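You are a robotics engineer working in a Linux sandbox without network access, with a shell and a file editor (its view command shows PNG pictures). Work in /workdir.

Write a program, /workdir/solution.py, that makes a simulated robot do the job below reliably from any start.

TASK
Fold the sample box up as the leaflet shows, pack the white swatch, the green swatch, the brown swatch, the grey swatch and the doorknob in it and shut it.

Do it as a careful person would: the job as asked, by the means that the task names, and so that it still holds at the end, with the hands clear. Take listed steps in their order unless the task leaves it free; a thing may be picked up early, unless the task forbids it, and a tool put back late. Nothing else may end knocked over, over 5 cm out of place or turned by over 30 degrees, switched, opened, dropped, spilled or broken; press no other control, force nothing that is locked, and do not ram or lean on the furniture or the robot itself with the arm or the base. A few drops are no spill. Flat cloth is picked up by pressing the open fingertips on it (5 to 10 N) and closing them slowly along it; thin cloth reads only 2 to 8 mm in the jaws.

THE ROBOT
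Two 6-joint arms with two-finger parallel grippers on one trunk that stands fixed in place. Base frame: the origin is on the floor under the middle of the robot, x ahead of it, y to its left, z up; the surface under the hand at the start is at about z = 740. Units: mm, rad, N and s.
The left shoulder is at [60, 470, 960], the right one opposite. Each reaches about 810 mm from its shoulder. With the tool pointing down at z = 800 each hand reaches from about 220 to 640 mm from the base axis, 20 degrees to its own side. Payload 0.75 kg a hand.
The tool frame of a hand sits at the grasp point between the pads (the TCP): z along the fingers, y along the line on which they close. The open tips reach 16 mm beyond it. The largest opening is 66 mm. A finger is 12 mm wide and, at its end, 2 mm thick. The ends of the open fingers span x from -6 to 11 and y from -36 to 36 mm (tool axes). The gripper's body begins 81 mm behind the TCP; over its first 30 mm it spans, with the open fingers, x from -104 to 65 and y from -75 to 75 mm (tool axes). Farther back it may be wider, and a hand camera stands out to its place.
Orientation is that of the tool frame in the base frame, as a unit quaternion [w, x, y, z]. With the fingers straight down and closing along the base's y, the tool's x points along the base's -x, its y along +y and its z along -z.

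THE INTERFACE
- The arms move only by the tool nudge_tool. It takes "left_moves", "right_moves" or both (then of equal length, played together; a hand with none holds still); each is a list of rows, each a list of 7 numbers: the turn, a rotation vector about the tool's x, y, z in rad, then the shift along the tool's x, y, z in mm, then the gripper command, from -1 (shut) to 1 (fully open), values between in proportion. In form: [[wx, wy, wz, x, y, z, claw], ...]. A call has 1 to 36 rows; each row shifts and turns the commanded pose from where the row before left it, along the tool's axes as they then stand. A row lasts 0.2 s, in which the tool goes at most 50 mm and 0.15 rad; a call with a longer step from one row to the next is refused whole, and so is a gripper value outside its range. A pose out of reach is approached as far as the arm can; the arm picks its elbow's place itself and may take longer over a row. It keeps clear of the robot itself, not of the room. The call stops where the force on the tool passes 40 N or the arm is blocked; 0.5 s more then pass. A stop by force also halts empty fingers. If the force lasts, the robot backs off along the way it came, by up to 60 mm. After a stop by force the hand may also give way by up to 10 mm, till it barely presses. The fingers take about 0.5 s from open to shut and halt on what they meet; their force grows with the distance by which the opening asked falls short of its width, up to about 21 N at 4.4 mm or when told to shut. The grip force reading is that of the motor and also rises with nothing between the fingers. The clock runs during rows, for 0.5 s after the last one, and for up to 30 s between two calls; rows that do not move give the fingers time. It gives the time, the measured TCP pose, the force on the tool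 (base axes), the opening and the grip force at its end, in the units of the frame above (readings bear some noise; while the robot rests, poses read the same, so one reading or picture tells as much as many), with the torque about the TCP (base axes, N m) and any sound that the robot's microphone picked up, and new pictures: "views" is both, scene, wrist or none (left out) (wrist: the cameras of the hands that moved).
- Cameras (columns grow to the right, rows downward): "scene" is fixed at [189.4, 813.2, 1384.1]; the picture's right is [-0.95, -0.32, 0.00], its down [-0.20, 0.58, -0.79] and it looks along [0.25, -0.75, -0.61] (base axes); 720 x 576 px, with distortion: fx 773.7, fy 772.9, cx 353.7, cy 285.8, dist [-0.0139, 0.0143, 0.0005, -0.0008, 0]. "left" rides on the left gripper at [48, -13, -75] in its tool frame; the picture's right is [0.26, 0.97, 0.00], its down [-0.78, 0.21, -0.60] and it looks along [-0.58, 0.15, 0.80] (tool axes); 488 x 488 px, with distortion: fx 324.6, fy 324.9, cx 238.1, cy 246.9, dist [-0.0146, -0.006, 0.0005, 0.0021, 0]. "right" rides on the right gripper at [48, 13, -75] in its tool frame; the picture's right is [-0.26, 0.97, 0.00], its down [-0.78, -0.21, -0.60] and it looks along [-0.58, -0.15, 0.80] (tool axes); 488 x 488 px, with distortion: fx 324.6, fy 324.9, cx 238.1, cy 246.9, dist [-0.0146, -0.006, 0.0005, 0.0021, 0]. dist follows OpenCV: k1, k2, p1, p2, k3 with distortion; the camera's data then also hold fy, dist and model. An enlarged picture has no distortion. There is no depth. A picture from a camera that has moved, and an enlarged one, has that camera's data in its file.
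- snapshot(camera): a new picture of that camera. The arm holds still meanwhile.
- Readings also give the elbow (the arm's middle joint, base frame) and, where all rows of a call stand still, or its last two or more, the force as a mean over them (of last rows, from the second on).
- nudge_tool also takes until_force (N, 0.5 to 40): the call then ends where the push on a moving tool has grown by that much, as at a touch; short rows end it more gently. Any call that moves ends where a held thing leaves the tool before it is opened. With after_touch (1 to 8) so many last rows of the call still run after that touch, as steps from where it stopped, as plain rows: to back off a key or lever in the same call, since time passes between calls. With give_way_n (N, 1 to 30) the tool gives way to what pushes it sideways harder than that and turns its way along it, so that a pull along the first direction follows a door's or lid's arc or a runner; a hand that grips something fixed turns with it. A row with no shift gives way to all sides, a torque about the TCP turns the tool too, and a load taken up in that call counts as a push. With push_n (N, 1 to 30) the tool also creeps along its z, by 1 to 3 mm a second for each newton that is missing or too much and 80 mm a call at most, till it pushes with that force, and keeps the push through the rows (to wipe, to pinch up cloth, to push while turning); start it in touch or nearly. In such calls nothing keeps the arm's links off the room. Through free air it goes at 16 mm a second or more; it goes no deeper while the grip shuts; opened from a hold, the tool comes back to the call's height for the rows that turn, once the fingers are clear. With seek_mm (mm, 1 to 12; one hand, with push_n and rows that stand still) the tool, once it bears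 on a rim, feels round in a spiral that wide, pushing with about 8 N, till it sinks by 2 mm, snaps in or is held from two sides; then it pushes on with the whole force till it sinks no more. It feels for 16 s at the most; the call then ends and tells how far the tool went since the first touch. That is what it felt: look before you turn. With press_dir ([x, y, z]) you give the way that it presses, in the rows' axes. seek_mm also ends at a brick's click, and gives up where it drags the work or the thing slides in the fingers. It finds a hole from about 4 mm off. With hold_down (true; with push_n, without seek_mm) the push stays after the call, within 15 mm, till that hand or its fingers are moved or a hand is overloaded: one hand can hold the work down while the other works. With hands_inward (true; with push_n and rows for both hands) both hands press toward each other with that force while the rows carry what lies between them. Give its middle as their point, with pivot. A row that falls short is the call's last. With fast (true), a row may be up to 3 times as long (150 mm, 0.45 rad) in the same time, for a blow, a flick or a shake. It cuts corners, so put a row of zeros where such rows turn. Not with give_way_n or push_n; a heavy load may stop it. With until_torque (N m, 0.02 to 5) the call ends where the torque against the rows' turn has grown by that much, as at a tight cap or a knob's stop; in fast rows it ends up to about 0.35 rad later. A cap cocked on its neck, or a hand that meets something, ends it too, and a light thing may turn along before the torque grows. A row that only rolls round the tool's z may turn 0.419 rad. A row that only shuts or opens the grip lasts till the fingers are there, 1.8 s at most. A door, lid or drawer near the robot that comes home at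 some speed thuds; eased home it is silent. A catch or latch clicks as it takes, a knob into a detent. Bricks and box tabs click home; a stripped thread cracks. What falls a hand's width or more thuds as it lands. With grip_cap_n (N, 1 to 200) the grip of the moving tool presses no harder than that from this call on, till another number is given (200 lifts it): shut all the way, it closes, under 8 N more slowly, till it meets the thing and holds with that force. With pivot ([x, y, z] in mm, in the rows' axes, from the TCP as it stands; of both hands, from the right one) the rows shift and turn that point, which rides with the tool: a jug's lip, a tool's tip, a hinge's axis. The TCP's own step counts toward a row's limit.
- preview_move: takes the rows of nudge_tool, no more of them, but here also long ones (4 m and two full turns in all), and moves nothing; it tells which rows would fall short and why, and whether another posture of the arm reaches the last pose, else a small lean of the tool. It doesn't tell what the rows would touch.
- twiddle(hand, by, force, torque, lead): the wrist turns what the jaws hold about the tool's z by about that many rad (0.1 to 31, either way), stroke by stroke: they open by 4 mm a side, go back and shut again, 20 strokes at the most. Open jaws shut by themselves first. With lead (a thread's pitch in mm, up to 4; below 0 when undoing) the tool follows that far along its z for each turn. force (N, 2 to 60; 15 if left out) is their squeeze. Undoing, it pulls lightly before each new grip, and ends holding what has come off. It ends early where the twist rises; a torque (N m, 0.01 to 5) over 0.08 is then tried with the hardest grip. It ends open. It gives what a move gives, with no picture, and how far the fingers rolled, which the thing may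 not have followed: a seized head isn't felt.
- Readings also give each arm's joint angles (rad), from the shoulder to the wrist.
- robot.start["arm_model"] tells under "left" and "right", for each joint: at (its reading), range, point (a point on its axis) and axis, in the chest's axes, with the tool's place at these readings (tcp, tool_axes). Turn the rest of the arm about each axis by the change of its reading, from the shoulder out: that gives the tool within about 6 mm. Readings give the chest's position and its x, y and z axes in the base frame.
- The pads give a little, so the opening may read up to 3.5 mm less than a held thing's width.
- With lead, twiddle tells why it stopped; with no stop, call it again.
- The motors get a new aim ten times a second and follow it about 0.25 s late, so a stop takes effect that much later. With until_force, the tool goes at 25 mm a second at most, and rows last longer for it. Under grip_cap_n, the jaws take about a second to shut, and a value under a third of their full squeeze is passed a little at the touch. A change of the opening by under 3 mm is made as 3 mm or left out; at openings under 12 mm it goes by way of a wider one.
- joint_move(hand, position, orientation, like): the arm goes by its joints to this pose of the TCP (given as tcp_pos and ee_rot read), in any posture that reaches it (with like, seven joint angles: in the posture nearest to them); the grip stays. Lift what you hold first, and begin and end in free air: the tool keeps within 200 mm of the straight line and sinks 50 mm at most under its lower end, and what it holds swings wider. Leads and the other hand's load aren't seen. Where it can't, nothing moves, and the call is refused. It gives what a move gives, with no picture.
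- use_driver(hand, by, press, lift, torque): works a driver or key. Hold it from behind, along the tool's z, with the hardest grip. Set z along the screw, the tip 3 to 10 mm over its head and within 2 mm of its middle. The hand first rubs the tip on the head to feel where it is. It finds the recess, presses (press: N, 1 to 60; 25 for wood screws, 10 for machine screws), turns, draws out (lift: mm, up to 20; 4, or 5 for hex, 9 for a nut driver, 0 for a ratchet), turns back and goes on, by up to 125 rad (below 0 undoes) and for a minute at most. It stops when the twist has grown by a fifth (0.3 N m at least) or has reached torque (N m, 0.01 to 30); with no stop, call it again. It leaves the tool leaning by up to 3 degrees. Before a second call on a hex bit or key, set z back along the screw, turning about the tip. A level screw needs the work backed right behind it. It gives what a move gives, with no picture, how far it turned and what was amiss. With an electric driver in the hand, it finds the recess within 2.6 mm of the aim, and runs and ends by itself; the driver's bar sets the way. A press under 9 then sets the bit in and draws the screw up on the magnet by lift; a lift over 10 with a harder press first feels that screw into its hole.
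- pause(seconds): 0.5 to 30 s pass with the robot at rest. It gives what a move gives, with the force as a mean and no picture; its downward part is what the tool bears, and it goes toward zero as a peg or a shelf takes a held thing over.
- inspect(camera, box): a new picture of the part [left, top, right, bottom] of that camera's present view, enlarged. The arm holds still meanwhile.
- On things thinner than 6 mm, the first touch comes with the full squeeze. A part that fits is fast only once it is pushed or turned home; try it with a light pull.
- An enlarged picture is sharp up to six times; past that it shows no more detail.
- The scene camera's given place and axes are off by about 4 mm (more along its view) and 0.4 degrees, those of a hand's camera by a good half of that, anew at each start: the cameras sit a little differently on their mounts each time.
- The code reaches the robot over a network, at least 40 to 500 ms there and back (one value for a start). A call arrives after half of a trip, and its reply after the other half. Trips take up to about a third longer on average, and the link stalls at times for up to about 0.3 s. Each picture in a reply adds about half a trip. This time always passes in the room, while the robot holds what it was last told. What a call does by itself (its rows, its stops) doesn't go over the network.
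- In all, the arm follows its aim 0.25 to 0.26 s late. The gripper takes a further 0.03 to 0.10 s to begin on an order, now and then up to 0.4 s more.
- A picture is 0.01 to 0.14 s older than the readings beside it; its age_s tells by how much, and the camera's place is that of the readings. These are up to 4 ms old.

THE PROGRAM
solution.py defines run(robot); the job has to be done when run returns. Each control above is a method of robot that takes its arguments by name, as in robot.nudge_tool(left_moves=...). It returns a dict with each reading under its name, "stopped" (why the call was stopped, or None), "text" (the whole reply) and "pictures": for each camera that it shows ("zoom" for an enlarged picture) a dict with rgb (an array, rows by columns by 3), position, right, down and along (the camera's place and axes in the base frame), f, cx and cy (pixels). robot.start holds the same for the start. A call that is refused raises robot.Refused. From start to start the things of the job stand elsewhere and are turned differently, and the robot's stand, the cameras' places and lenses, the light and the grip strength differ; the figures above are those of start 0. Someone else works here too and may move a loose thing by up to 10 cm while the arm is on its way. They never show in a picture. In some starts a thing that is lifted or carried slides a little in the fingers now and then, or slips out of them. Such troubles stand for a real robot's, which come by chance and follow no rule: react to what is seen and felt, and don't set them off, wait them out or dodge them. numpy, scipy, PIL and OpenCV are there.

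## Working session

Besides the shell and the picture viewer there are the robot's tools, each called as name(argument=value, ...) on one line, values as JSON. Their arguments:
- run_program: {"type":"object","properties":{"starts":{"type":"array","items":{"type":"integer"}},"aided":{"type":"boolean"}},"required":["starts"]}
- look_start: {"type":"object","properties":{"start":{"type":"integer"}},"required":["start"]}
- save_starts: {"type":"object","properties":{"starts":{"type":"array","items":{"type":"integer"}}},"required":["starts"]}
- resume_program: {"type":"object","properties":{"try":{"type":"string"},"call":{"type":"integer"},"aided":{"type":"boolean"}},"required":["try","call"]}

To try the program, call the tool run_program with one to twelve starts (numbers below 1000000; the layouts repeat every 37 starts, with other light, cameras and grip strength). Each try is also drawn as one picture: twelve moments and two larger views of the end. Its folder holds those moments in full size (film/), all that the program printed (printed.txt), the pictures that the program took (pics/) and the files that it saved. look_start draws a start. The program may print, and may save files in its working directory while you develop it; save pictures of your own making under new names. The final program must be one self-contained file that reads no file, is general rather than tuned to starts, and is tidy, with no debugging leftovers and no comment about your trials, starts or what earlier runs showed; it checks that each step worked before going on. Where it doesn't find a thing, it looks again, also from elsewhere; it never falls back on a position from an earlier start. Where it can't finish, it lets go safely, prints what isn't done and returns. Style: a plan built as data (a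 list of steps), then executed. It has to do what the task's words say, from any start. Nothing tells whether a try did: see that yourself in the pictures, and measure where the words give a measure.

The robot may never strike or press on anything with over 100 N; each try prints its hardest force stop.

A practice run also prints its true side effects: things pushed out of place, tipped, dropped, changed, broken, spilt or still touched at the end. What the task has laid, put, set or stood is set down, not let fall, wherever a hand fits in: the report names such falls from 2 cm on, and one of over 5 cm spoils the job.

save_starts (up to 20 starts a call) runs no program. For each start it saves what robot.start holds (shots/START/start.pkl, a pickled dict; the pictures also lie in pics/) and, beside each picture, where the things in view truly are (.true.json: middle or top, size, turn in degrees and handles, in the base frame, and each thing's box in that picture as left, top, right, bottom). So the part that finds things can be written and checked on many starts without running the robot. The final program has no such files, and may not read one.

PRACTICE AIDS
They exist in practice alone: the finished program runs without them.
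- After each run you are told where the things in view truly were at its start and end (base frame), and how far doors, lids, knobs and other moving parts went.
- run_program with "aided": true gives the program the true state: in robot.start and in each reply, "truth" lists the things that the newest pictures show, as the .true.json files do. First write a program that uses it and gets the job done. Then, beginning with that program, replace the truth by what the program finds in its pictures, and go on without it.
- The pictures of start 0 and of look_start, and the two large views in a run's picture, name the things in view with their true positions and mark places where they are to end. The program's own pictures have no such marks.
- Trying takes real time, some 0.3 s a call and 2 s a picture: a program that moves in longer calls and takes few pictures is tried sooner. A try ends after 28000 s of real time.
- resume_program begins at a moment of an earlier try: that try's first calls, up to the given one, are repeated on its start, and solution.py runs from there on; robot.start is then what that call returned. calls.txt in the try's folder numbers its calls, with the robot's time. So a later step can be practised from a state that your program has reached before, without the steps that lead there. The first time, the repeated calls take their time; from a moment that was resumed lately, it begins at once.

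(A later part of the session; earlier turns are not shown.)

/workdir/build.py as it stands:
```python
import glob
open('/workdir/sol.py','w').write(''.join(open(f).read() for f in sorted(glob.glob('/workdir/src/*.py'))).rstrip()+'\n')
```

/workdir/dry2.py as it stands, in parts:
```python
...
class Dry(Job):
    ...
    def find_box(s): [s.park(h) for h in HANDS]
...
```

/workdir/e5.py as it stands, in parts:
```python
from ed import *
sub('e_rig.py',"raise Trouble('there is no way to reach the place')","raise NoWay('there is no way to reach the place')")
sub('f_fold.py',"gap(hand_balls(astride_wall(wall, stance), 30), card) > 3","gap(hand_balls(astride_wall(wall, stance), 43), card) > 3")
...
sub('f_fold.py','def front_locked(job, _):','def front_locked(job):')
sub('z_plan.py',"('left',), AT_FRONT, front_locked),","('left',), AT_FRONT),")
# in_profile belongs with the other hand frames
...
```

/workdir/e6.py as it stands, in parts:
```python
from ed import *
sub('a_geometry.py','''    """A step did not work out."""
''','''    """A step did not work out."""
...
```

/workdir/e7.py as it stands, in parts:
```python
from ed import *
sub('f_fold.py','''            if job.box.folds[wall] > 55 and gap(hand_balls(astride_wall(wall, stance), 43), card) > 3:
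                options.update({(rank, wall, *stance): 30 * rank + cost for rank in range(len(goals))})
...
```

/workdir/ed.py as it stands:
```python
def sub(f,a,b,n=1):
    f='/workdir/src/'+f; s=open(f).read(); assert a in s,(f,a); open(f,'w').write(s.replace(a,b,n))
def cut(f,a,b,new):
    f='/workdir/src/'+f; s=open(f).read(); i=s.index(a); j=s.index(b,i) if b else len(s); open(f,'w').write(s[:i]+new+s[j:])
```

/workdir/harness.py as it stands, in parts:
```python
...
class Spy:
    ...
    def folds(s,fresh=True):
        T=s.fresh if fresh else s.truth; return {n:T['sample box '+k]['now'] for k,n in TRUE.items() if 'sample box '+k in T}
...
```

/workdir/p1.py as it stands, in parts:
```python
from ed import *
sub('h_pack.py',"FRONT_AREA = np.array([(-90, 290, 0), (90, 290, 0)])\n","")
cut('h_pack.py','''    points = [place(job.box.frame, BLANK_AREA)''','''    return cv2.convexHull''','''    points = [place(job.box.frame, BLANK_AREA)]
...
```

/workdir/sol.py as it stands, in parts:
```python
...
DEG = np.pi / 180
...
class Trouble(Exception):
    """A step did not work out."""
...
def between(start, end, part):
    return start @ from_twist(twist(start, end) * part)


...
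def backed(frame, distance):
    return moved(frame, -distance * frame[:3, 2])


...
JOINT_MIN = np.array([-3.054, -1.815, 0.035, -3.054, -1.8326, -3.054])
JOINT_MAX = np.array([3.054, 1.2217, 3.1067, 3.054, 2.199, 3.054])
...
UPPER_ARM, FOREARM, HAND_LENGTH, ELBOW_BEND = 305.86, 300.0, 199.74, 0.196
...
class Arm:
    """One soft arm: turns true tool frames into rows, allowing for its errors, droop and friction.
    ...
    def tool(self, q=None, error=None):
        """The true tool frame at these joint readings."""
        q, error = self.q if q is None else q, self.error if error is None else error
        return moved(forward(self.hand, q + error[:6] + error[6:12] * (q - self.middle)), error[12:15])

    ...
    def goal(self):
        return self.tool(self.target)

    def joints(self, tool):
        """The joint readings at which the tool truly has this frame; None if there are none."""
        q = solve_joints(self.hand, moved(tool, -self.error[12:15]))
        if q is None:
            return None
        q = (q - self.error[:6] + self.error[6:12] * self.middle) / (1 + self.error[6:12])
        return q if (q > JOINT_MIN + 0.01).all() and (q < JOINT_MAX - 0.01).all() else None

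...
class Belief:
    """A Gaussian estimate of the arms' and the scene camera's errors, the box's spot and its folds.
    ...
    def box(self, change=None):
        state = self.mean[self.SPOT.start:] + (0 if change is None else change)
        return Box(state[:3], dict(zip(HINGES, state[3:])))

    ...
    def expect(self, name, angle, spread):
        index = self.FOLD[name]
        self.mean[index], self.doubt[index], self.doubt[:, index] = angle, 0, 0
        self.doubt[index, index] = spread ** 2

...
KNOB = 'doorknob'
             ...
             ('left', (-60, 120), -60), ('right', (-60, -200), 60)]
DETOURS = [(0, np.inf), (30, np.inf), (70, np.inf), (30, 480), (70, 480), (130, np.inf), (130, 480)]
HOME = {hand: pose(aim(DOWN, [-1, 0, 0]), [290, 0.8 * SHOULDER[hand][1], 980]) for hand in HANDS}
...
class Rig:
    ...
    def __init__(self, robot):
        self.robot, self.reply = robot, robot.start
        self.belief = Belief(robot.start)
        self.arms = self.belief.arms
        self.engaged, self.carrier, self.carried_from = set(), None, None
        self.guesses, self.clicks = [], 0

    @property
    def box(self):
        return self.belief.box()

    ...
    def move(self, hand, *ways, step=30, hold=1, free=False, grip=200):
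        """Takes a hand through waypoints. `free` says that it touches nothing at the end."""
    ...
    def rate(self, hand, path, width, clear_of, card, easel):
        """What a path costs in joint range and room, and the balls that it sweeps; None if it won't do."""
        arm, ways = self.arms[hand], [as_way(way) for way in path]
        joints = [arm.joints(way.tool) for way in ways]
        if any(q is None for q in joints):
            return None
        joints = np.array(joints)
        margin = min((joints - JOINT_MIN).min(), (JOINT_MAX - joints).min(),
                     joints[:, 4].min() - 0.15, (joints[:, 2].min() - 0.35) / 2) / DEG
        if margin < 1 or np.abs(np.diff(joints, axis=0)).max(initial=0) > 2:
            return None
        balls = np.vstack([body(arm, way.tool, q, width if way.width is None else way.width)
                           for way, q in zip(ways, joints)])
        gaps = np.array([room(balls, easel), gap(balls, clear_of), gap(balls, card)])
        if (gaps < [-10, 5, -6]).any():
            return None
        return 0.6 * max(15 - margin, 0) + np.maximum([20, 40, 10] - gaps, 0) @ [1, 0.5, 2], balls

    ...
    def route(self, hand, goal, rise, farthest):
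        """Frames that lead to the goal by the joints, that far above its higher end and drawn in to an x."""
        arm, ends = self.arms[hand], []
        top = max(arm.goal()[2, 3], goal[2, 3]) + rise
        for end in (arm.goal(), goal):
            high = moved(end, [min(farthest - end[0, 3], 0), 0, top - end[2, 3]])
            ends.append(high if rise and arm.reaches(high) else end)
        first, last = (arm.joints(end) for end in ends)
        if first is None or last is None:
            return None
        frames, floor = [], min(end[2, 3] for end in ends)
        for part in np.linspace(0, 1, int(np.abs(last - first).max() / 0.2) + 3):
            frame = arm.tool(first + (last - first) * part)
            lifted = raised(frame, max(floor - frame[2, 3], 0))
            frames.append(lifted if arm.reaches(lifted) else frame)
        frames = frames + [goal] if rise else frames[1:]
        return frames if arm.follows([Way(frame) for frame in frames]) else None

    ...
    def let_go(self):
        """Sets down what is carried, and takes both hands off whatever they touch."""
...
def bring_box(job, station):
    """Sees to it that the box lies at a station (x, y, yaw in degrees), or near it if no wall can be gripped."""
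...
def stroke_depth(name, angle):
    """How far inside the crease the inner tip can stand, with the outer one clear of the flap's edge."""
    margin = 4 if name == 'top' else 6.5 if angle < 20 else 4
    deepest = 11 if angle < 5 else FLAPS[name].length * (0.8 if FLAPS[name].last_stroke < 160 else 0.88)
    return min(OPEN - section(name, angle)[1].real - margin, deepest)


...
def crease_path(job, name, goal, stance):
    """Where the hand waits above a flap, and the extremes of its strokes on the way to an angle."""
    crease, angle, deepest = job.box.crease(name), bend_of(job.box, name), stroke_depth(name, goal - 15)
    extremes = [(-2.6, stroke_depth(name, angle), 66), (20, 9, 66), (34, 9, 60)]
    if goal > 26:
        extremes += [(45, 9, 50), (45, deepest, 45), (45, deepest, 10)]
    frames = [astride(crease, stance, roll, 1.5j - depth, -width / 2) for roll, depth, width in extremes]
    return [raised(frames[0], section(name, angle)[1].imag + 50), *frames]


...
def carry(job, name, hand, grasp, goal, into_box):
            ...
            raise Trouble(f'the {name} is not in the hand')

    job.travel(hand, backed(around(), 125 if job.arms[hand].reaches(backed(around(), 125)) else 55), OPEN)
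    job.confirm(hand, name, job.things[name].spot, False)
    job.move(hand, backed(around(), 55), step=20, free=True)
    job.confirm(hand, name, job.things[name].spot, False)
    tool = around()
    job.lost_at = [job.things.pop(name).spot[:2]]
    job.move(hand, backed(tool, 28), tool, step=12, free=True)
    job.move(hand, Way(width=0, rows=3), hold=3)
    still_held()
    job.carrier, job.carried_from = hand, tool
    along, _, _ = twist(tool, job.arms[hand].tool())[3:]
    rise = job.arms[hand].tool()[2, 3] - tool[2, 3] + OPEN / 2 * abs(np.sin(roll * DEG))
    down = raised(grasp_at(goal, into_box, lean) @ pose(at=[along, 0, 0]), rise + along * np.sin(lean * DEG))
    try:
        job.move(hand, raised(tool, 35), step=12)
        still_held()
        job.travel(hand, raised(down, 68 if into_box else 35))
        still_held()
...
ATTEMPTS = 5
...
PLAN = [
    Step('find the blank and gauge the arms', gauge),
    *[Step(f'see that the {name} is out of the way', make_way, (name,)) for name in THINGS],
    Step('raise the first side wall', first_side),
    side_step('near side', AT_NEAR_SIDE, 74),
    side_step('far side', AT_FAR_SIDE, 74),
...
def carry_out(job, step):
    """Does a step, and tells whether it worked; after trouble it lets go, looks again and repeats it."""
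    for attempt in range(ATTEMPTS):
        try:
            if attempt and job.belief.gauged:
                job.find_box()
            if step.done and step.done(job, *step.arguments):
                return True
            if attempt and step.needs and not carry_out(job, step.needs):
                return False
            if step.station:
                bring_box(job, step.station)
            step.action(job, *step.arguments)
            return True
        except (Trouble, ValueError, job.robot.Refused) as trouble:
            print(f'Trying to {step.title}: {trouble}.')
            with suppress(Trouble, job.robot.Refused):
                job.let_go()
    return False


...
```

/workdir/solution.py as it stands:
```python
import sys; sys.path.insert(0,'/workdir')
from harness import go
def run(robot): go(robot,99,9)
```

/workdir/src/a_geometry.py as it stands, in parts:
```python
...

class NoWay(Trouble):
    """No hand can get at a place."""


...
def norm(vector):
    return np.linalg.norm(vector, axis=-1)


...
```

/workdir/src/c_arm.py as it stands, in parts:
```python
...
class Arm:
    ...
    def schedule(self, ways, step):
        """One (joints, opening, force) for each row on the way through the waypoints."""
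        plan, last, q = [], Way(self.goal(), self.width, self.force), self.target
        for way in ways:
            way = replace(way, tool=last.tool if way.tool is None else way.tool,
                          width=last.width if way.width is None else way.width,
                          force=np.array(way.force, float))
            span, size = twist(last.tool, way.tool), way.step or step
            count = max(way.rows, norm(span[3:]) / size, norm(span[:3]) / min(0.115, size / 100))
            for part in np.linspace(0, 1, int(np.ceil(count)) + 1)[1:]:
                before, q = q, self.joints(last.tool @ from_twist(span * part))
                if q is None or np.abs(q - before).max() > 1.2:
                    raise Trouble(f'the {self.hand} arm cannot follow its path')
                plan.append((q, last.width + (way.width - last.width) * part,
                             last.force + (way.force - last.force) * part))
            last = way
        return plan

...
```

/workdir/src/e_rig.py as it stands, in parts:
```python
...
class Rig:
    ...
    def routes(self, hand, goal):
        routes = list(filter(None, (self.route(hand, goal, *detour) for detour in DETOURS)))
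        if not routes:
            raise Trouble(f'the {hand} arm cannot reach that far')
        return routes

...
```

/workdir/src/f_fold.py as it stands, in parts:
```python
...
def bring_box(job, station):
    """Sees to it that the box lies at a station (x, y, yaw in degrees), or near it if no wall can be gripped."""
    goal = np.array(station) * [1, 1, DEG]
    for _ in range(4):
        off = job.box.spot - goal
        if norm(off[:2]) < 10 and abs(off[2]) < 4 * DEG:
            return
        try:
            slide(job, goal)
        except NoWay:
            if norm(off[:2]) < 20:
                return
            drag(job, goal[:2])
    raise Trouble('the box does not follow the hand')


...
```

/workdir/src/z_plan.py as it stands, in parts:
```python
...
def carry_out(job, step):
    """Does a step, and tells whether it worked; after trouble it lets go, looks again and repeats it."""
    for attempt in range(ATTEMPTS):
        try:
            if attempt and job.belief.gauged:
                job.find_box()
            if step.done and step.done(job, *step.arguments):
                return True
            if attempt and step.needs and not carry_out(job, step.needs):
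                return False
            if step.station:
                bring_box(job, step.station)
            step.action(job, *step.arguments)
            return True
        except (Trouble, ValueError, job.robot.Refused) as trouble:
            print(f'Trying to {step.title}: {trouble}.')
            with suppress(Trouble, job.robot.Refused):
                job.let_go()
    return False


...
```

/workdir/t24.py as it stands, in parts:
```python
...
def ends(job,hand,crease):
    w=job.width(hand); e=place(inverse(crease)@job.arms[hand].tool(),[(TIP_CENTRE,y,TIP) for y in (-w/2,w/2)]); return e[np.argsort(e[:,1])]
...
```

```bash
cd /workdir && cat > dry4.py <<'E'
"""least spare reach (mm) and joint margins per step over layouts and arm errors"""
import sys,collections
from dry2 import *
import dry2
REC=collections.defaultdict(list); cur=[None,None]
s0=Arm.schedule
def sched(s,ways,step):
    p=s0(s,ways,step)
    f=sys._getframe(2).f_code.co_name
    if f not in('steer','follows','route'):
        q=np.array([x[0] for x in p]); spare=605.86-np.sqrt(UPPER_ARM**2+FOREARM**2+2*UPPER_ARM*FOREARM*np.cos(q[:,2]-ELBOW_BEND))
        REC[cur[0],cur[1]].append((spare.min(),min((q-JOINT_MIN).min(),(JOINT_MAX-q).min())/DEG,f))
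    return p
Arm.schedule=sched
def go(n,seed):
    j=Dry(n,False); rs=np.random.RandomState(seed*100+n)
    for a in j.arms.values():
        a.error[:6]=rs.randn(6)*Arm.SPREAD[:6]; a.q=a.target=a.joints(HOME[a.hand])
    for i,st in enumerate(PLAN[1:],1):
        j.worst={}; j.notes=[]; j.cur=None; j.fake=8; cur[:]=i,(n,seed)
        try:
            if st.done and st.done(j,*st.arguments): continue
            if st.action is lock_front: j.clicks=2
            if st.station: bring_box(j,st.station)
            if st.action in (make_way,pack): j.cur=st.arguments[0]; j.fake=30 if j.cur==KNOB else 49
            st.action(j,*st.arguments)
        except Trouble as e:
            print(n,seed,'FAIL',st.title,e,[f.name for f in traceback.extract_tb(e.__traceback__)][1:],(j.arms['left'].error[:6]/DEG).round(1),(j.arms['right'].error[:6]/DEG).round(1))
            if st.action not in (make_way,pack): return
for seed in range(int(sys.argv[1]),int(sys.argv[2])):
    for n in range(37): go(n,seed)
for i in range(1,26):
    v=sorted((min(r)[0],min(r)[2],k[1]) for k,r in REC.items() if k[0]==i); m=sorted(min(x[1] for x in r) for k,r in REC.items() if k[0]==i)
    if v: print(i,PLAN[i].title[:26],'spare',[round(x[0]) for x in v[:5]],v[0][1:],'med %.0f'%v[len(v)//2][0],'| joint',[round(x) for x in m[:3]])
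E
export OMP_NUM_THREADS=1 OPENBLAS_NUM_THREADS=1; (timeout 560 python3 dry4.py 0 2 > /tmp/A.txt 2>&1 &) ; time timeout 560 python3 dry4.py 2 4 > /tmp/B.txt 2>&1; sleep 15; cat /tmp/A.txt /tmp/B.txt | cut -c1-250 | head -90
```

```text
19 1 FAIL raise the first side wall the left arm cannot follow its path ['first_side', 'crease_flap', 'stroke', 'set_astride', 'move', 'sched', 'schedule'] [-0.   1.4  0.8 -3.1 -1.1  0.6] [-0.2 -0.6  0.1 -4.2 -1.   5.1]
1 see that the white swatch  spare [61, 62, 110, 175, 176] ('carry', (0, 1)) med 248 | joint [17, 17, 23]
2 see that the green swatch  spare [69, 69, 75, 76, 85] ('carry', (36, 1)) med 201 | joint [13, 18, 18]
3 see that the brown swatch  spare [53, 53, 60, 62, 62] ('carry', (3, 1)) med 104 | joint [14, 15, 15]
4 see that the grey swatch i spare [75, 79, 86, 87, 87] ('carry', (29, 0)) med 233 | joint [16, 19, 21]
5 see that the doorknob is o spare [37, 43, 74, 76, 88] ('carry', (1, 0)) med 103 | joint [13, 15, 16]
6 raise the first side wall spare [14, 15, 16, 18, 23] ('land', (31, 1)) med 46 | joint [3, 4, 4]
7 raise the near side wall spare [36, 36, 37, 37, 37] ('slide', (5, 0)) med 63 | joint [10, 10, 10]
8 raise the far side wall spare [42, 44, 44, 44, 44] ('land', (29, 0)) med 48 | joint [13, 13, 13]
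9 turn in the far front ear spare [61, 61, 61, 61, 62] ('leave', (6, 0)) med 66 | joint [16, 16, 16]
10 turn in the near front ear spare [61, 61, 61, 61, 62] ('leave', (6, 0)) med 66 | joint [13, 13, 14]
11 turn in the far back ear spare [10, 10, 10, 10, 10] ('turn_ear', (6, 0)) med 12 | joint [2, 3, 3]
12 turn in the near back ear spare [117, 117, 117, 118, 118] ('turn_ear', (6, 0)) med 124 | joint [18, 20, 21]
13 prise up the inner wall spare [50, 51, 51, 52, 52] ('leave', (23, 1)) med 56 | joint [7, 8, 8]
14 crease the top of the fron spare [65, 67, 67, 68, 68] ('stroke', (5, 0)) med 72 | joint [11, 11, 11]
15 raise the front wall and l spare [25, 25, 26, 26, 26] ('leave', (6, 0)) med 29 | joint [4, 4, 4]
16 fold in the far wing spare [42, 44, 44, 44, 45] ('land', (6, 0)) med 52 | joint [11, 12, 12]
17 fold in the near wing spare [70, 71, 71, 71, 71] ('stroke', (6, 0)) med 76 | joint [10, 11, 11]
18 fold in the tuck flap spare [75, 80, 83, 83, 84] ('stroke', (8, 0)) med 92 | joint [10, 10, 10]
19 raise the back wall and th spare [19, 19, 19, 19, 19] ('raise_back', (6, 0)) med 22 | joint [3, 5, 5]
20 pack the white swatch spare [23, 24, 25, 25, 25] ('carry', (5, 0)) med 29 | joint [7, 7, 8]
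21 pack the green swatch spare [29, 31, 35, 36, 37] ('carry', (20, 0)) med 58 | joint [7, 8, 9]
22 pack the brown swatch spare [5, 5, 18, 22, 22] ('carry', (32, 0)) med 62 | joint [2, 2, 4]
23 pack the grey swatch spare [27, 27, 30, 31, 32] ('carry', (22, 0)) med 52 | joint [6, 8, 11]
24 pack the doorknob spare [24, 24, 60, 61, 61] ('carry', (6, 0)) med 65 | joint [4, 6, 15]
25 shut the lid spare [58, 59, 60, 60, 60] ('leave', (5, 0)) med 64 | joint [7, 8, 10]
1 see that the white swatch  spare [62, 68, 109, 182, 183] ('carry', (0, 2)) med 241 | joint [16, 19, 21]
2 see that the green swatch  spare [64, 68, 72, 75, 86] ('carry', (36, 2)) med 198 | joint [15, 16, 17]
3 see that the brown swatch  spare [48, 50, 50, 56, 58] ('carry', (3, 2)) med 105 | joint [15, 15, 15]
4 see that the grey swatch i spare [74, 76, 86, 91, 93] ('carry', (29, 3)) med 231 | joint [15, 15, 19]
5 see that the doorknob is o spare [35, 40, 73, 74, 95] ('carry', (1, 3)) med 103 | joint [13, 15, 21]
6 raise the first side wall spare [11, 13, 16, 19, 22] ('land', (19, 3)) med 45 | joint [2, 3, 4]
7 raise the near side wall spare [36, 37, 38, 38, 38] ('slide', (19, 3)) med 63 | joint [9, 9, 9]
8 raise the far side wall spare [41, 43, 43, 43, 43] ('land', (3, 2)) med 47 | joint [13, 13, 13]
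9 turn in the far front ear spare [60, 61, 61, 61, 62] ('leave', (18, 3)) med 66 | joint [16, 16, 17]
10 turn in the near front ear spare [60, 61, 61, 61, 62] ('leave', (18, 3)) med 66 | joint [13, 13, 14]
11 turn in the far back ear spare [10, 10, 10, 10, 10] ('turn_ear', (18, 3)) med 12 | joint [3, 3, 3]
12 turn in the near back ear spare [116, 117, 118, 118, 118] ('turn_ear', (18, 3)) med 124 | joint [21, 23, 23]
13 prise up the inner wall spare [49, 50, 51, 51, 51] ('land', (18, 3)) med 56 | joint [8, 8, 8]
14 crease the top of the fron spare [66, 66, 67, 68, 68] ('stroke', (3, 2)) med 72 | joint [10, 10, 11]
15 raise the front wall and l spare [25, 26, 26, 26, 26] ('leave', (5, 2)) med 29 | joint [4, 4, 4]
16 fold in the far wing spare [42, 43, 45, 45, 45] ('land', (13, 3)) med 52 | joint [11, 11, 12]
17 fold in the near wing spare [70, 70, 71, 71, 72] ('stroke', (18, 3)) med 76 | joint [11, 11, 11]
18 fold in the tuck flap spare [82, 83, 84, 85, 85] ('stroke', (18, 2)) med 93 | joint [10, 10, 10]
19 raise the back wall and th spare [18, 19, 19, 19, 19] ('raise_back', (18, 3)) med 22 | joint [3, 4, 4]
20 pack the white swatch spare [24, 25, 25, 25, 25] ('carry', (19, 3)) med 30 | joint [7, 7, 7]
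21 pack the green swatch spare [28, 33, 35, 36, 38] ('carry', (20, 3)) med 58 | joint [5, 8, 9]
22 pack the brown swatch spare [18, 18, 21, 22, 27] ('carry', (34, 3)) med 62 | joint [4, 5, 5]
23 pack the grey swatch spare [29, 29, 29, 30, 32] ('carry', (5, 2)) med 53 | joint [8, 9, 10]
24 pack the doorknob spare [26, 30, 60, 60, 60] ('carry', (6, 3)) med 65 | joint [4, 6, 15]
25 shut the lid spare [59, 59, 60, 60, 60] ('leave', (3, 2)) med 64 | joint [10, 10, 10]
real	6m24.650s
user	6m21.666s
sys	0m0.174s
```

```bash
cd /workdir && grep -n "backed(tool, 28), tool" sol_ctx17b.py sol_ctx16a.py | cut -c1-60; (grep -h '^   carry:2178<' runs/083_*/log.txt; grep -h "^   carry:$(grep -n 'backed(tool, 28), tool' sol_ctx16a.py | cut -d: -f1)<" runs/081_*/log.txt) | sed 's/.* e\[\([^]]*\)\].*/\1/' | awk '{print int($3)}' | sort -n | uniq -c | tr '\n' ';'
```

```text
sol_ctx17b.py:2178:    job.move(hand, backed(tool, 28), tool
sol_ctx16a.py:2179:    job.move(hand, backed(tool, 28), tool
      1 -3;      7 -2;     38 -1;     74 0;     56 1;     11 2;      1 13;
```

```bash
cd /workdir && cat > /tmp/e.py <<'E'
from ed import *
sub('h_pack.py','''    job.move(hand, backed(tool, 28), tool, step=12, free=True)
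''','''    job.move(hand, backed(tool, 28), tool, step=12, free=True)
    if job.arms[hand].tool()[2, 3] > tool[2, 3] + 8:
        raise Trouble(f'the fingers have come down on the {name}')
''')
sub('e_rig.py','''DETOURS = [(0, np.inf), (30, np.inf), (70, np.inf), (30, 480), (70, 480), (130, np.inf), (130, 480)]''',
'''DETOURS = [(0, np.inf), (30, np.inf), (70, np.inf), (30, 480), (70, 480), (130, np.inf), (130, 480), (130, 420),
           (170, 420), (170, 370)]''')
sub('e_rig.py','''        frames = frames + [goal] if rise else frames[1:]
''','''        up, down = between(arm.goal(), ends[0], 0.5), between(ends[1], goal, 0.5)
        frames = [up, *frames, down, goal] if rise else frames[1:]
''')
sub('e_rig.py','''        self.guesses, self.clicks = [], 0
''','''        self.guesses, self.clicks, self.setbacks = [], 0, 0
''')
sub('e_rig.py','''        """What a path costs in joint range and room, and the balls that it sweeps; None if it won't do."""''',
'''        """What a path costs in joint range and room, and the balls that it sweeps; None if it won't do.

        The more setbacks a step has had, the more it costs to come near the ends of the joints' range.
        """''')
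sub('e_rig.py','''        return 0.6 * max(15 - margin, 0) + np.maximum([20, 40, 10] - gaps, 0) @ [1, 0.5, 2], balls''',
'''        strain = (0.6 + self.setbacks) * max(15 - margin, 0)
        return strain + np.maximum([20, 40, 10] - gaps, 0) @ [1, 0.5, 2], balls''')
sub('z_plan.py','''    for attempt in range(ATTEMPTS):
        try:
''','''    for attempt in range(ATTEMPTS):
        job.setbacks = attempt
        try:
''')
sub('f_fold.py','''    extremes = [(-2.6, stroke_depth(name, angle), 66), (20, 9, 66), (34, 9, 60)]
''','''    extremes = [(roll, stroke_depth(name, angle), 66) for roll in (-2.6, -6)] + [(20, 9, 66), (34, 9, 60)]
''')
E
PYTHONPATH=/workdir python3 /tmp/e.py && python3 build.py && bash dryall.sh v > /tmp/new.txt 2>&1; cp sol.py /tmp/sol_new.py; cp sol_ctx17b.py sol.py; bash dryall.sh v > /tmp/old.txt 2>&1; cp /tmp/sol_new.py sol.py; python3 - <<'E'
import re
def rd(f):
    d={}
    for l in open(f):
        m=re.match(r'(\d+) (.*?) \d+s cpu[\d.]+ (\{.*\}) ?(.*)',l)
        if m: d[int(m[1]),m[2]]=(m[3],re.sub(r' c\d+','',m[4]),m[4])
        elif 'FAIL' in l: print(f,l[:200])
    return d
a,b=rd('/tmp/old.txt'),rd('/tmp/new.txt'); n=0
for k in a:
    if k in b and a[k][:2]!=b[k][:2]:
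        n+=1
        if n<40: print(k,a[k][0],a[k][2][-70:],'=>',b[k][0],b[k][2][-70:])
print(n,len(a))
E
grep total /tmp/new.txt | head -3;  grep total /tmp/old.txt | head -3
```

```text
(0, 'raise the far side wall') {} l(0, 'near side', 0, 0, 1) c0; l(-20, 0, -1) c0 => {} l(0, 'near side', 0, 0, 1) c0; l(-40, 0, -1) c1
(1, 'raise the first side wall') {} -60, 0, -1) c5; r(-72, -12, 1) c37; l(-60, 0, -1) c5; l(-60, 0, -1) c5 => {} -60, 0, -1) c7; r(-72, -18, 1) c42; l(-60, 0, -1) c7; l(-60, 0, -1) c7
(2, 'raise the first side wall') {'room': 16} ; l(-60, 0, -1) c6; l(20, 0, -1) c5; l(-60, 0, -1) c6; l(20, 0, -1) c4 => {}  l(-60, 0, -1) c8; l(0, 0, -1) c10; l(-60, 0, -1) c8; l(-60, 0, -1) c8
(2, 'raise the near side wall') {'room': 14} l(0, 'near side', 0, -30, 1) c11; l(72, 0, -1) c4 => {} l(0, 'far side', -72, -20, 1) c6; l(72, 0, -1) c4
(2, 'turn in the far front ear') {} l(1, 0) c0; r(0, 10, -40, 0) c1 => {} l(0, 'near side', 0, 0, 1) c0; l(1, 0) c0; r(0, 10, -40, 0) c1
(2, 'fold in the far wing') {} l(0, 'near side', 0, 0, 1) c0; r(250, 0, 1) c0 => {} l(0, 'near side', 0, 0, 1) c0; r(265, 0, 1) c2
(3, 'raise the first side wall') {'room': 14} r(60, 18, 1) c16; r(-60, 0, 1) c11; r(60, 18, 1) c16; r(-60, 0, 1) c10 => {} 60, 18, 1) c18; l(72, 18, -1) c18; r(60, 18, 1) c18; l(72, 12, -1) c15
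(3, 'raise the far side wall') {} l(0, 'near side', 0, 0, 1) c0; l(-20, 0, -1) c0 => {} l(0, 'near side', 0, 0, 1) c0; l(-40, 0, -1) c1
(3, 'fold in the far wing') {} l(0, 'near side', 0, 0, 1) c0; r(250, 0, 1) c0 => {} l(0, 'near side', 0, 0, 1) c0; r(265, 0, 1) c1
(3, 'fold in the tuck flap') {} r(15, 0, -1) c1 => {} r(15, 0, 1) c1
(4, 'raise the far side wall') {} l(0, 'near side', 0, 0, 1) c0; l(-20, 0, -1) c0 => {} l(0, 'near side', 0, 0, 1) c0; l(-40, 0, -1) c1
(4, 'fold in the tuck flap') {} r(15, 0, -1) c0 => {} r(15, 0, 1) c1
(5, 'raise the first side wall') {} l(-20, 0, -1) c0; l(-20, 0, -1) c0; l(-20, 0, -1) c0 => {} l(-40, 0, -1) c1; l(-40, 0, -1) c1; l(-40, 0, -1) c1
(5, 'fold in the far wing') {} l(0, 'near side', 0, 0, 1) c0; r(250, 0, 1) c0 => {} l(0, 'near side', 0, 0, 1) c0; r(265, 0, 1) c1
(5, 'fold in the tuck flap') {} r(15, 0, -1) c1 => {} r(15, 0, 1) c1
(6, 'raise the far side wall') {} l(0, 'near side', 0, 0, 1) c0; l(-20, 0, -1) c0 => {} l(0, 'near side', 0, 0, 1) c0; l(-40, 0, -1) c1
(6, 'fold in the far wing') {} l(0, 'near side', 0, 0, 1) c0; r(235, 0, 1) c1 => {} l(0, 'near side', 0, 0, 1) c0; r(250, 0, 1) c2
(6, 'fold in the tuck flap') {} r(15, 0, -1) c1 => {} r(15, 0, 1) c2
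(7, 'raise the first side wall') {} l(-40, 0, -1) c1; l(-40, 0, -1) c1; l(-40, 0, -1) c1 => {} l(-60, 0, -1) c2; l(-60, 0, -1) c2; l(-60, 0, -1) c2
(7, 'fold in the far wing') {} l(0, 'near side', 0, 0, 1) c0; r(250, 0, 1) c0 => {} l(0, 'near side', 0, 0, 1) c0; r(265, 0, 1) c2
(7, 'fold in the tuck flap') {} r(15, 0, -1) c1 => {} r(15, 0, 1) c2
(8, 'raise the first side wall') {} l(0, 0, -1) c0; l(0, 0, -1) c0; l(0, 0, -1) c0 => {} l(-20, 0, -1) c1; l(-20, 0, -1) c1; l(-20, 0, -1) c1
(9, 'raise the first side wall') {'room': 20} -60, -6, -1) c16; l(72, 0, -1) c5; l(-60, -6, -1) c16; l(72, 0, -1) c4 => {} 0, -12, -1) c24; l(60, 0, -1) c7; l(-60, -12, -1) c24; l(60, 0, -1) c6
(9, 'raise the far side wall') {} l(0, 'near side', 0, 0, 1) c0; l(-20, 0, -1) c1 => {} l(0, 'near side', 0, 0, 1) c0; l(-40, 0, -1) c1
(10, 'raise the far side wall') {} l(0, 'near side', 0, 0, 1) c0; l(-20, 0, -1) c0 => {} l(0, 'near side', 0, 0, 1) c0; l(-40, 0, -1) c1
(11, 'raise the first side wall') {}  c32; l(0, 0, -1) c0; l(-60, 0, 1) c32; l(0, 0, -1) c0; l(0, 0, -1) c0 => {}  c40; l(0, 0, -1) c0; l(-72, 6, 1) c40; l(0, 0, -1) c0; l(0, 0, -1) c0
(11, 'fold in the far wing') {} l(0, 'near side', 0, 0, 1) c0; r(250, 0, 1) c0 => {} l(0, 'near side', 0, 0, 1) c0; r(265, 0, 1) c1
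(11, 'fold in the tuck flap') {} r(15, 0, -1) c0 => {} r(15, 0, 1) c1
(12, 'raise the first side wall') {}  20, -20, 0) c2; l(60, 12, -1) c16; r(60, 24, 1) c21; l(72, 0, -1) c10 => {}  20, -20, 0) c2; l(60, 12, -1) c16; r(60, 30, 1) c23; l(72, 0, -1) c10
(12, 'fold in the far wing') {} l(0, 'near side', 0, 0, 1) c0; r(250, 0, 1) c0 => {} l(0, 'near side', 0, 0, 1) c0; r(265, 0, 1) c1
(12, 'fold in the tuck flap') {} r(15, 0, -1) c0 => {} r(15, 0, 1) c1
(13, 'raise the first side wall') {} 0, -12, -1) c19; l(72, 0, -1) c5; l(-60, -12, -1) c19; l(72, 0, -1) c4 => {} -20, -30, 1) c38; l(72, 0, -1) c5; l(-20, -30, 1) c38; l(72, 0, -1) c4
(13, 'raise the far side wall') {} l(0, 'near side', 0, 0, 1) c0; l(-20, 0, -1) c0 => {} l(0, 'near side', 0, 0, 1) c0; l(-40, 0, -1) c1
(13, 'fold in the tuck flap') {} r(15, 0, -1) c0 => {} r(15, 0, 1) c0
(14, 'fold in the tuck flap') {} r(15, 0, -1) c0 => {} r(15, 0, 1) c1
(15, 'raise the first side wall') {} 7; l(-40, 0, -1) c1; l(0, 0, 1) c7; l(-40, 0, -1) c1; l(-40, 0, -1) c1 => {} ; l(-60, 0, -1) c2; l(0, 0, 1) c10; l(-60, 0, -1) c2; l(-60, 0, -1) c2
(15, 'fold in the far wing') {} l(0, 'near side', 0, 0, 1) c0; r(250, 0, 1) c0 => {} l(0, 'near side', 0, 0, 1) c0; r(265, 0, 1) c1
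(15, 'fold in the tuck flap') {} r(15, 0, -1) c1 => {} r(15, 0, 1) c2
(16, 'raise the first side wall') {} ; r(60, 12, 1) c11; r(-72, 0, 1) c4; r(60, 12, 1) c11; r(-72, 0, 1) c3 => {} r(60, 12, 1) c18; r(-60, 0, -1) c5; r(60, 12, 1) c18; r(-60, 0, -1) c4
82 831
0 total 1314 s, cpu 6
1 total 1363 s, cpu 7
2 total 1341 s, cpu 6
0 total 1312 s, cpu 5
1 total 1360 s, cpu 6
2 total 1345 s, cpu 6
```

```bash
cd /workdir && cat > /tmp/e.py <<'E'
from ed import *
sub('f_fold.py','''    extremes = [(roll, stroke_depth(name, angle), 66) for roll in (-2.6, -6)] + [(20, 9, 66), (34, 9, 60)]
''','''    extremes = [(-2.6, stroke_depth(name, angle), 66), (20, 9, 66), (34, 9, 60)]
''')
E
PYTHONPATH=/workdir python3 /tmp/e.py && python3 build.py && cat > dry5.py <<'E'
"""dry runs with retries, random arm errors, box off its stations; prints only troubles"""
import sys,collections
from dry2 import *
def go(n,seed,upto,base):
    j=Dry(n,False); rs=np.random.RandomState(seed*100+n)
    for a in j.arms.values():
        a.error[:6]=rs.randn(6)*Arm.SPREAD[:6]; a.q=a.target=a.joints(HOME[a.hand])
    for i,st in enumerate(PLAN[1:upto],1):
        for attempt in range(5):
            j.worst={}; j.notes=[]; j.cur=None; j.fake=8; j.setbacks=max(attempt,base if i>6 else 0); folds=dict(j.box.folds)
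            try:
                if attempt: j.find_box()
                if st.done and st.done(j,*st.arguments): break
                if st.action is lock_front: j.clicks=2
                if st.station:
                    bring_box(j,st.station)
                    a=rs.rand()*6.28; r=9.9*rs.rand()**.5
                    j.belief.mean[Belief.SPOT]=np.array(st.station)*[1,1,DEG]+[r*np.cos(a),r*np.sin(a),rs.uniform(-3.9,3.9)*DEG] if not attempt and st.action is not pack else j.box.spot
                if st.action in (make_way,pack): j.cur=st.arguments[0]; j.fake=30 if j.cur==KNOB else 49
                st.action(j,*st.arguments); break
            except Trouble as e:
                print(n,seed,'a%d'%attempt,st.title,'|',e,[f.name for f in traceback.extract_tb(e.__traceback__)][2:],(j.box.spot*[1,1,1/DEG]).round())
                for k,v in folds.items(): j.belief.expect(k,v,1)
                j.fake=8
                try: j.let_go()
                except Trouble: pass
        else: print(n,seed,'FAILED'); return
a,b,upto,base=map(int,sys.argv[1:5])
for seed in range(a,b):
    for n in (map(int,sys.argv[5:]) if sys.argv[5:] else range(37)): go(n,seed,upto,base)
E
export OMP_NUM_THREADS=1 OPENBLAS_NUM_THREADS=1; (timeout 570 python3 dry5.py 0 2 99 0 > /tmp/A.txt 2>&1 &) ; time timeout 570 python3 dry5.py 2 14 7 0 > /tmp/B.txt 2>&1; sleep 5; cat /tmp/A.txt /tmp/B.txt | cut -c1-220 | head -70
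```

```text
25 0 a0 raise the back wall and the lid | there is no way to reach the place ['choose', 'choose', 'choose'] [407.  -9.  -3.]
25 0 a1 raise the back wall and the lid | there is no way to reach the place ['choose', 'choose', 'choose'] [407.  -9.  -3.]
25 0 a2 raise the back wall and the lid | there is no way to reach the place ['choose', 'choose', 'choose'] [407.  -9.  -3.]
25 0 a3 raise the back wall and the lid | there is no way to reach the place ['choose', 'choose', 'choose'] [407.  -9.  -3.]
25 0 a4 raise the back wall and the lid | there is no way to reach the place ['choose', 'choose', 'choose'] [407.  -9.  -3.]
25 0 FAILED
19 1 a0 raise the first side wall | the left arm cannot follow its path ['crease_flap', 'stroke', 'set_astride', 'move', 'schedule'] [392.  41.   2.]
30 1 a0 turn in the far back ear | there is no way to reach the place ['choose', 'choose', 'choose'] [401.  -3.   3.]
30 1 a1 turn in the far back ear | there is no way to reach the place ['choose', 'choose', 'choose'] [401.  -3.   3.]
30 1 a2 turn in the far back ear | there is no way to reach the place ['choose', 'choose', 'choose'] [401.  -3.   3.]
30 1 a3 turn in the far back ear | there is no way to reach the place ['choose', 'choose', 'choose'] [401.  -3.   3.]
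30 1 a4 turn in the far back ear | there is no way to reach the place ['choose', 'choose', 'choose'] [401.  -3.   3.]
30 1 FAILED
32 1 a0 turn in the far back ear | there is no way to reach the place ['choose', 'choose', 'choose'] [408. -11.   4.]
32 1 a1 turn in the far back ear | there is no way to reach the place ['choose', 'choose', 'choose'] [408. -11.   4.]
32 1 a2 turn in the far back ear | there is no way to reach the place ['choose', 'choose', 'choose'] [408. -11.   4.]
32 1 a3 turn in the far back ear | there is no way to reach the place ['choose', 'choose', 'choose'] [408. -11.   4.]
32 1 a4 turn in the far back ear | there is no way to reach the place ['choose', 'choose', 'choose'] [408. -11.   4.]
32 1 FAILED
real	9m30.006s
user	9m26.170s
sys	0m0.377s
```

```bash
cd /workdir && cat > /tmp/e.py <<'E'
from ed import *
sub('a_geometry.py','''class NoWay(Trouble):
''','''class OutOfReach(Trouble):
    """A move leads beyond an arm's range."""


class NoWay(OutOfReach):
''')
sub('c_arm.py',"raise Trouble(f'the {self.hand} arm cannot follow its path')","raise OutOfReach(f'the {self.hand} arm cannot follow its path')")
sub('e_rig.py',"raise Trouble(f'the {hand} arm cannot reach that far')","raise OutOfReach(f'the {hand} arm cannot reach that far')")
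sub('e_rig.py',"self.guesses, self.clicks, self.setbacks = [], 0, 0","self.guesses, self.clicks, self.overreached = [], 0, 0")
sub('e_rig.py',"The more setbacks a step has had, the more it costs to come near the ends of the joints' range.","Each time that a step has overreached, it costs more to come near the ends of the joints' range.")
sub('e_rig.py',"(0.6 + self.setbacks)","(0.6 + self.overreached)")
sub('z_plan.py','''    for attempt in range(ATTEMPTS):
        job.setbacks = attempt
        try:
''','''    overreached = 0
    for attempt in range(ATTEMPTS):
        try:
''')
sub('z_plan.py','''            if step.station:
''','''            job.overreached = overreached
            if step.station:
''')
sub('z_plan.py','''            print(f'Trying to {step.title}: {trouble}.')
''','''            print(f'Trying to {step.title}: {trouble}.')
            overreached += isinstance(trouble, OutOfReach)
''')
sub('f_fold.py','''    """Sees to it that the box lies at a station (x, y, yaw in degrees), or near it if no wall can be gripped."""
    goal = np.array(station) * [1, 1, DEG]
    for _ in range(4):
        off = job.box.spot - goal
        if norm(off[:2]) < 10 and abs(off[2]) < 4 * DEG:
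''','''    """Sees to it that the box lies at a station (x, y, yaw in degrees), or near it if no wall can be gripped.

    After a step has overreached, even a small miss is put right.
    """
    goal = np.array(station) * [1, 1, DEG]
    for slack in (0.25 if job.overreached else 1, 1, 1, 1):
        off = job.box.spot - goal
        if norm(off[:2]) < 10 * slack and abs(off[2]) < 4 * DEG * slack:
''')
E
PYTHONPATH=/workdir python3 /tmp/e.py && python3 build.py && sed -i 's/j.setbacks=max(attempt,base if i>6 else 0)/j.overreached=max(attempt,base if i>6 else 0)/' dry5.py
export OMP_NUM_THREADS=1 OPENBLAS_NUM_THREADS=1; (timeout 570 python3 dry5.py 0 3 99 0 > /tmp/A.txt 2>&1 &) ; time timeout 570 python3 dry5.py 3 5 99 2 > /tmp/B.txt 2>&1; sleep 45; cat /tmp/A.txt; echo;  cat /tmp/B.txt | cut -c1-220 | head -50; pgrep -f dry5
```

```text
Still running in the background as job /tmp/bash_jobs.1000/df1d38018a89 (pid 20126).
real	9m27.532s
user	9m22.453s
sys	0m0.442s
```

```bash
cd /workdir; cat /tmp/A.txt | tail -30; echo ------; cat /tmp/B.txt | tail -30; ls /tmp/bash_jobs.1000/df1d38018a89; awk 'length>120' sol.py; wc -l sol.py
```

```text
------
24 3 a0 turn in the far back ear | there is no way to reach the place ['choose', 'choose', 'choose'] [403.  -5.   3.]
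34 3 a0 raise the back wall and the lid | there is no way to reach the place ['choose', 'choose', 'choose'] [399.  -3.  -3.]
pid
rc
stderr
stdout
waiter
2412 sol.py
```

```bash
cd /workdir; cat /tmp/bash_jobs.1000/df1d38018a89/stdout | tail -30; echo ---; cat /tmp/bash_jobs.1000/df1d38018a89/stderr | tail; echo ---; ls -la /tmp/A.txt /tmp/B.txt; cat dry5.py
```

```text
24 3 a0 turn in the far back ear | there is no way to reach the place ['choose', 'choose', 'choose'] [403.  -5.   3.]
34 3 a0 raise the back wall and the lid | there is no way to reach the place ['choose', 'choose', 'choose'] [399.  -3.  -3.]
---

real	9m27.532s
user	9m22.453s
sys	0m0.442s
---
-rw-r--r-- 1 agent agent   0 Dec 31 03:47 /tmp/A.txt
-rw-r--r-- 1 agent agent 243 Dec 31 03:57 /tmp/B.txt
"""dry runs with retries, random arm errors, box off its stations; prints only troubles"""
import sys,collections
from dry2 import *
def go(n,seed,upto,base):
    j=Dry(n,False); rs=np.random.RandomState(seed*100+n)
    for a in j.arms.values():
        a.error[:6]=rs.randn(6)*Arm.SPREAD[:6]; a.q=a.target=a.joints(HOME[a.hand])
    for i,st in enumerate(PLAN[1:upto],1):
        for attempt in range(5):
            j.worst={}; j.notes=[]; j.cur=None; j.fake=8; j.overreached=max(attempt,base if i>6 else 0); folds=dict(j.box.folds)
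            try:
                if attempt: j.find_box()
                if st.done and st.done(j,*st.arguments): break
                if st.action is lock_front: j.clicks=2
                if st.station:
                    bring_box(j,st.station)
                    a=rs.rand()*6.28; r=9.9*rs.rand()**.5
                    j.belief.mean[Belief.SPOT]=np.array(st.station)*[1,1,DEG]+[r*np.cos(a),r*np.sin(a),rs.uniform(-3.9,3.9)*DEG] if not attempt and st.action is not pack else j.box.spot
                if st.action in (make_way,pack): j.cur=st.arguments[0]; j.fake=30 if j.cur==KNOB else 49
                st.action(j,*st.arguments); break
            except Trouble as e:
                print(n,seed,'a%d'%attempt,st.title,'|',e,[f.name for f in traceback.extract_tb(e.__traceback__)][2:],(j.box.spot*[1,1,1/DEG]).round())
                for k,v in folds.items(): j.belief.expect(k,v,1)
                j.fake=8
                try: j.let_go()
                except Trouble: pass
        else: print(n,seed,'FAILED'); return
a,b,upto,base=map(int,sys.argv[1:5])
for seed in range(a,b):
    for n in (map(int,sys.argv[5:]) if sys.argv[5:] else range(37)): go(n,seed,upto,base)
```

```bash
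cd /workdir; python3 build.py; cp sol.py solution.py; cp sol.py sol_ctx18a.py; python3 -c "import solution; print('ok', len(solution.PLAN))"; python3 -m pyflakes solution.py 2>&1 | head; md5sum solution.py
```

```text
ok 26
python3.13: No module named pyflakes
e96f858964255954bf8570cd0089f18c  solution.py
```

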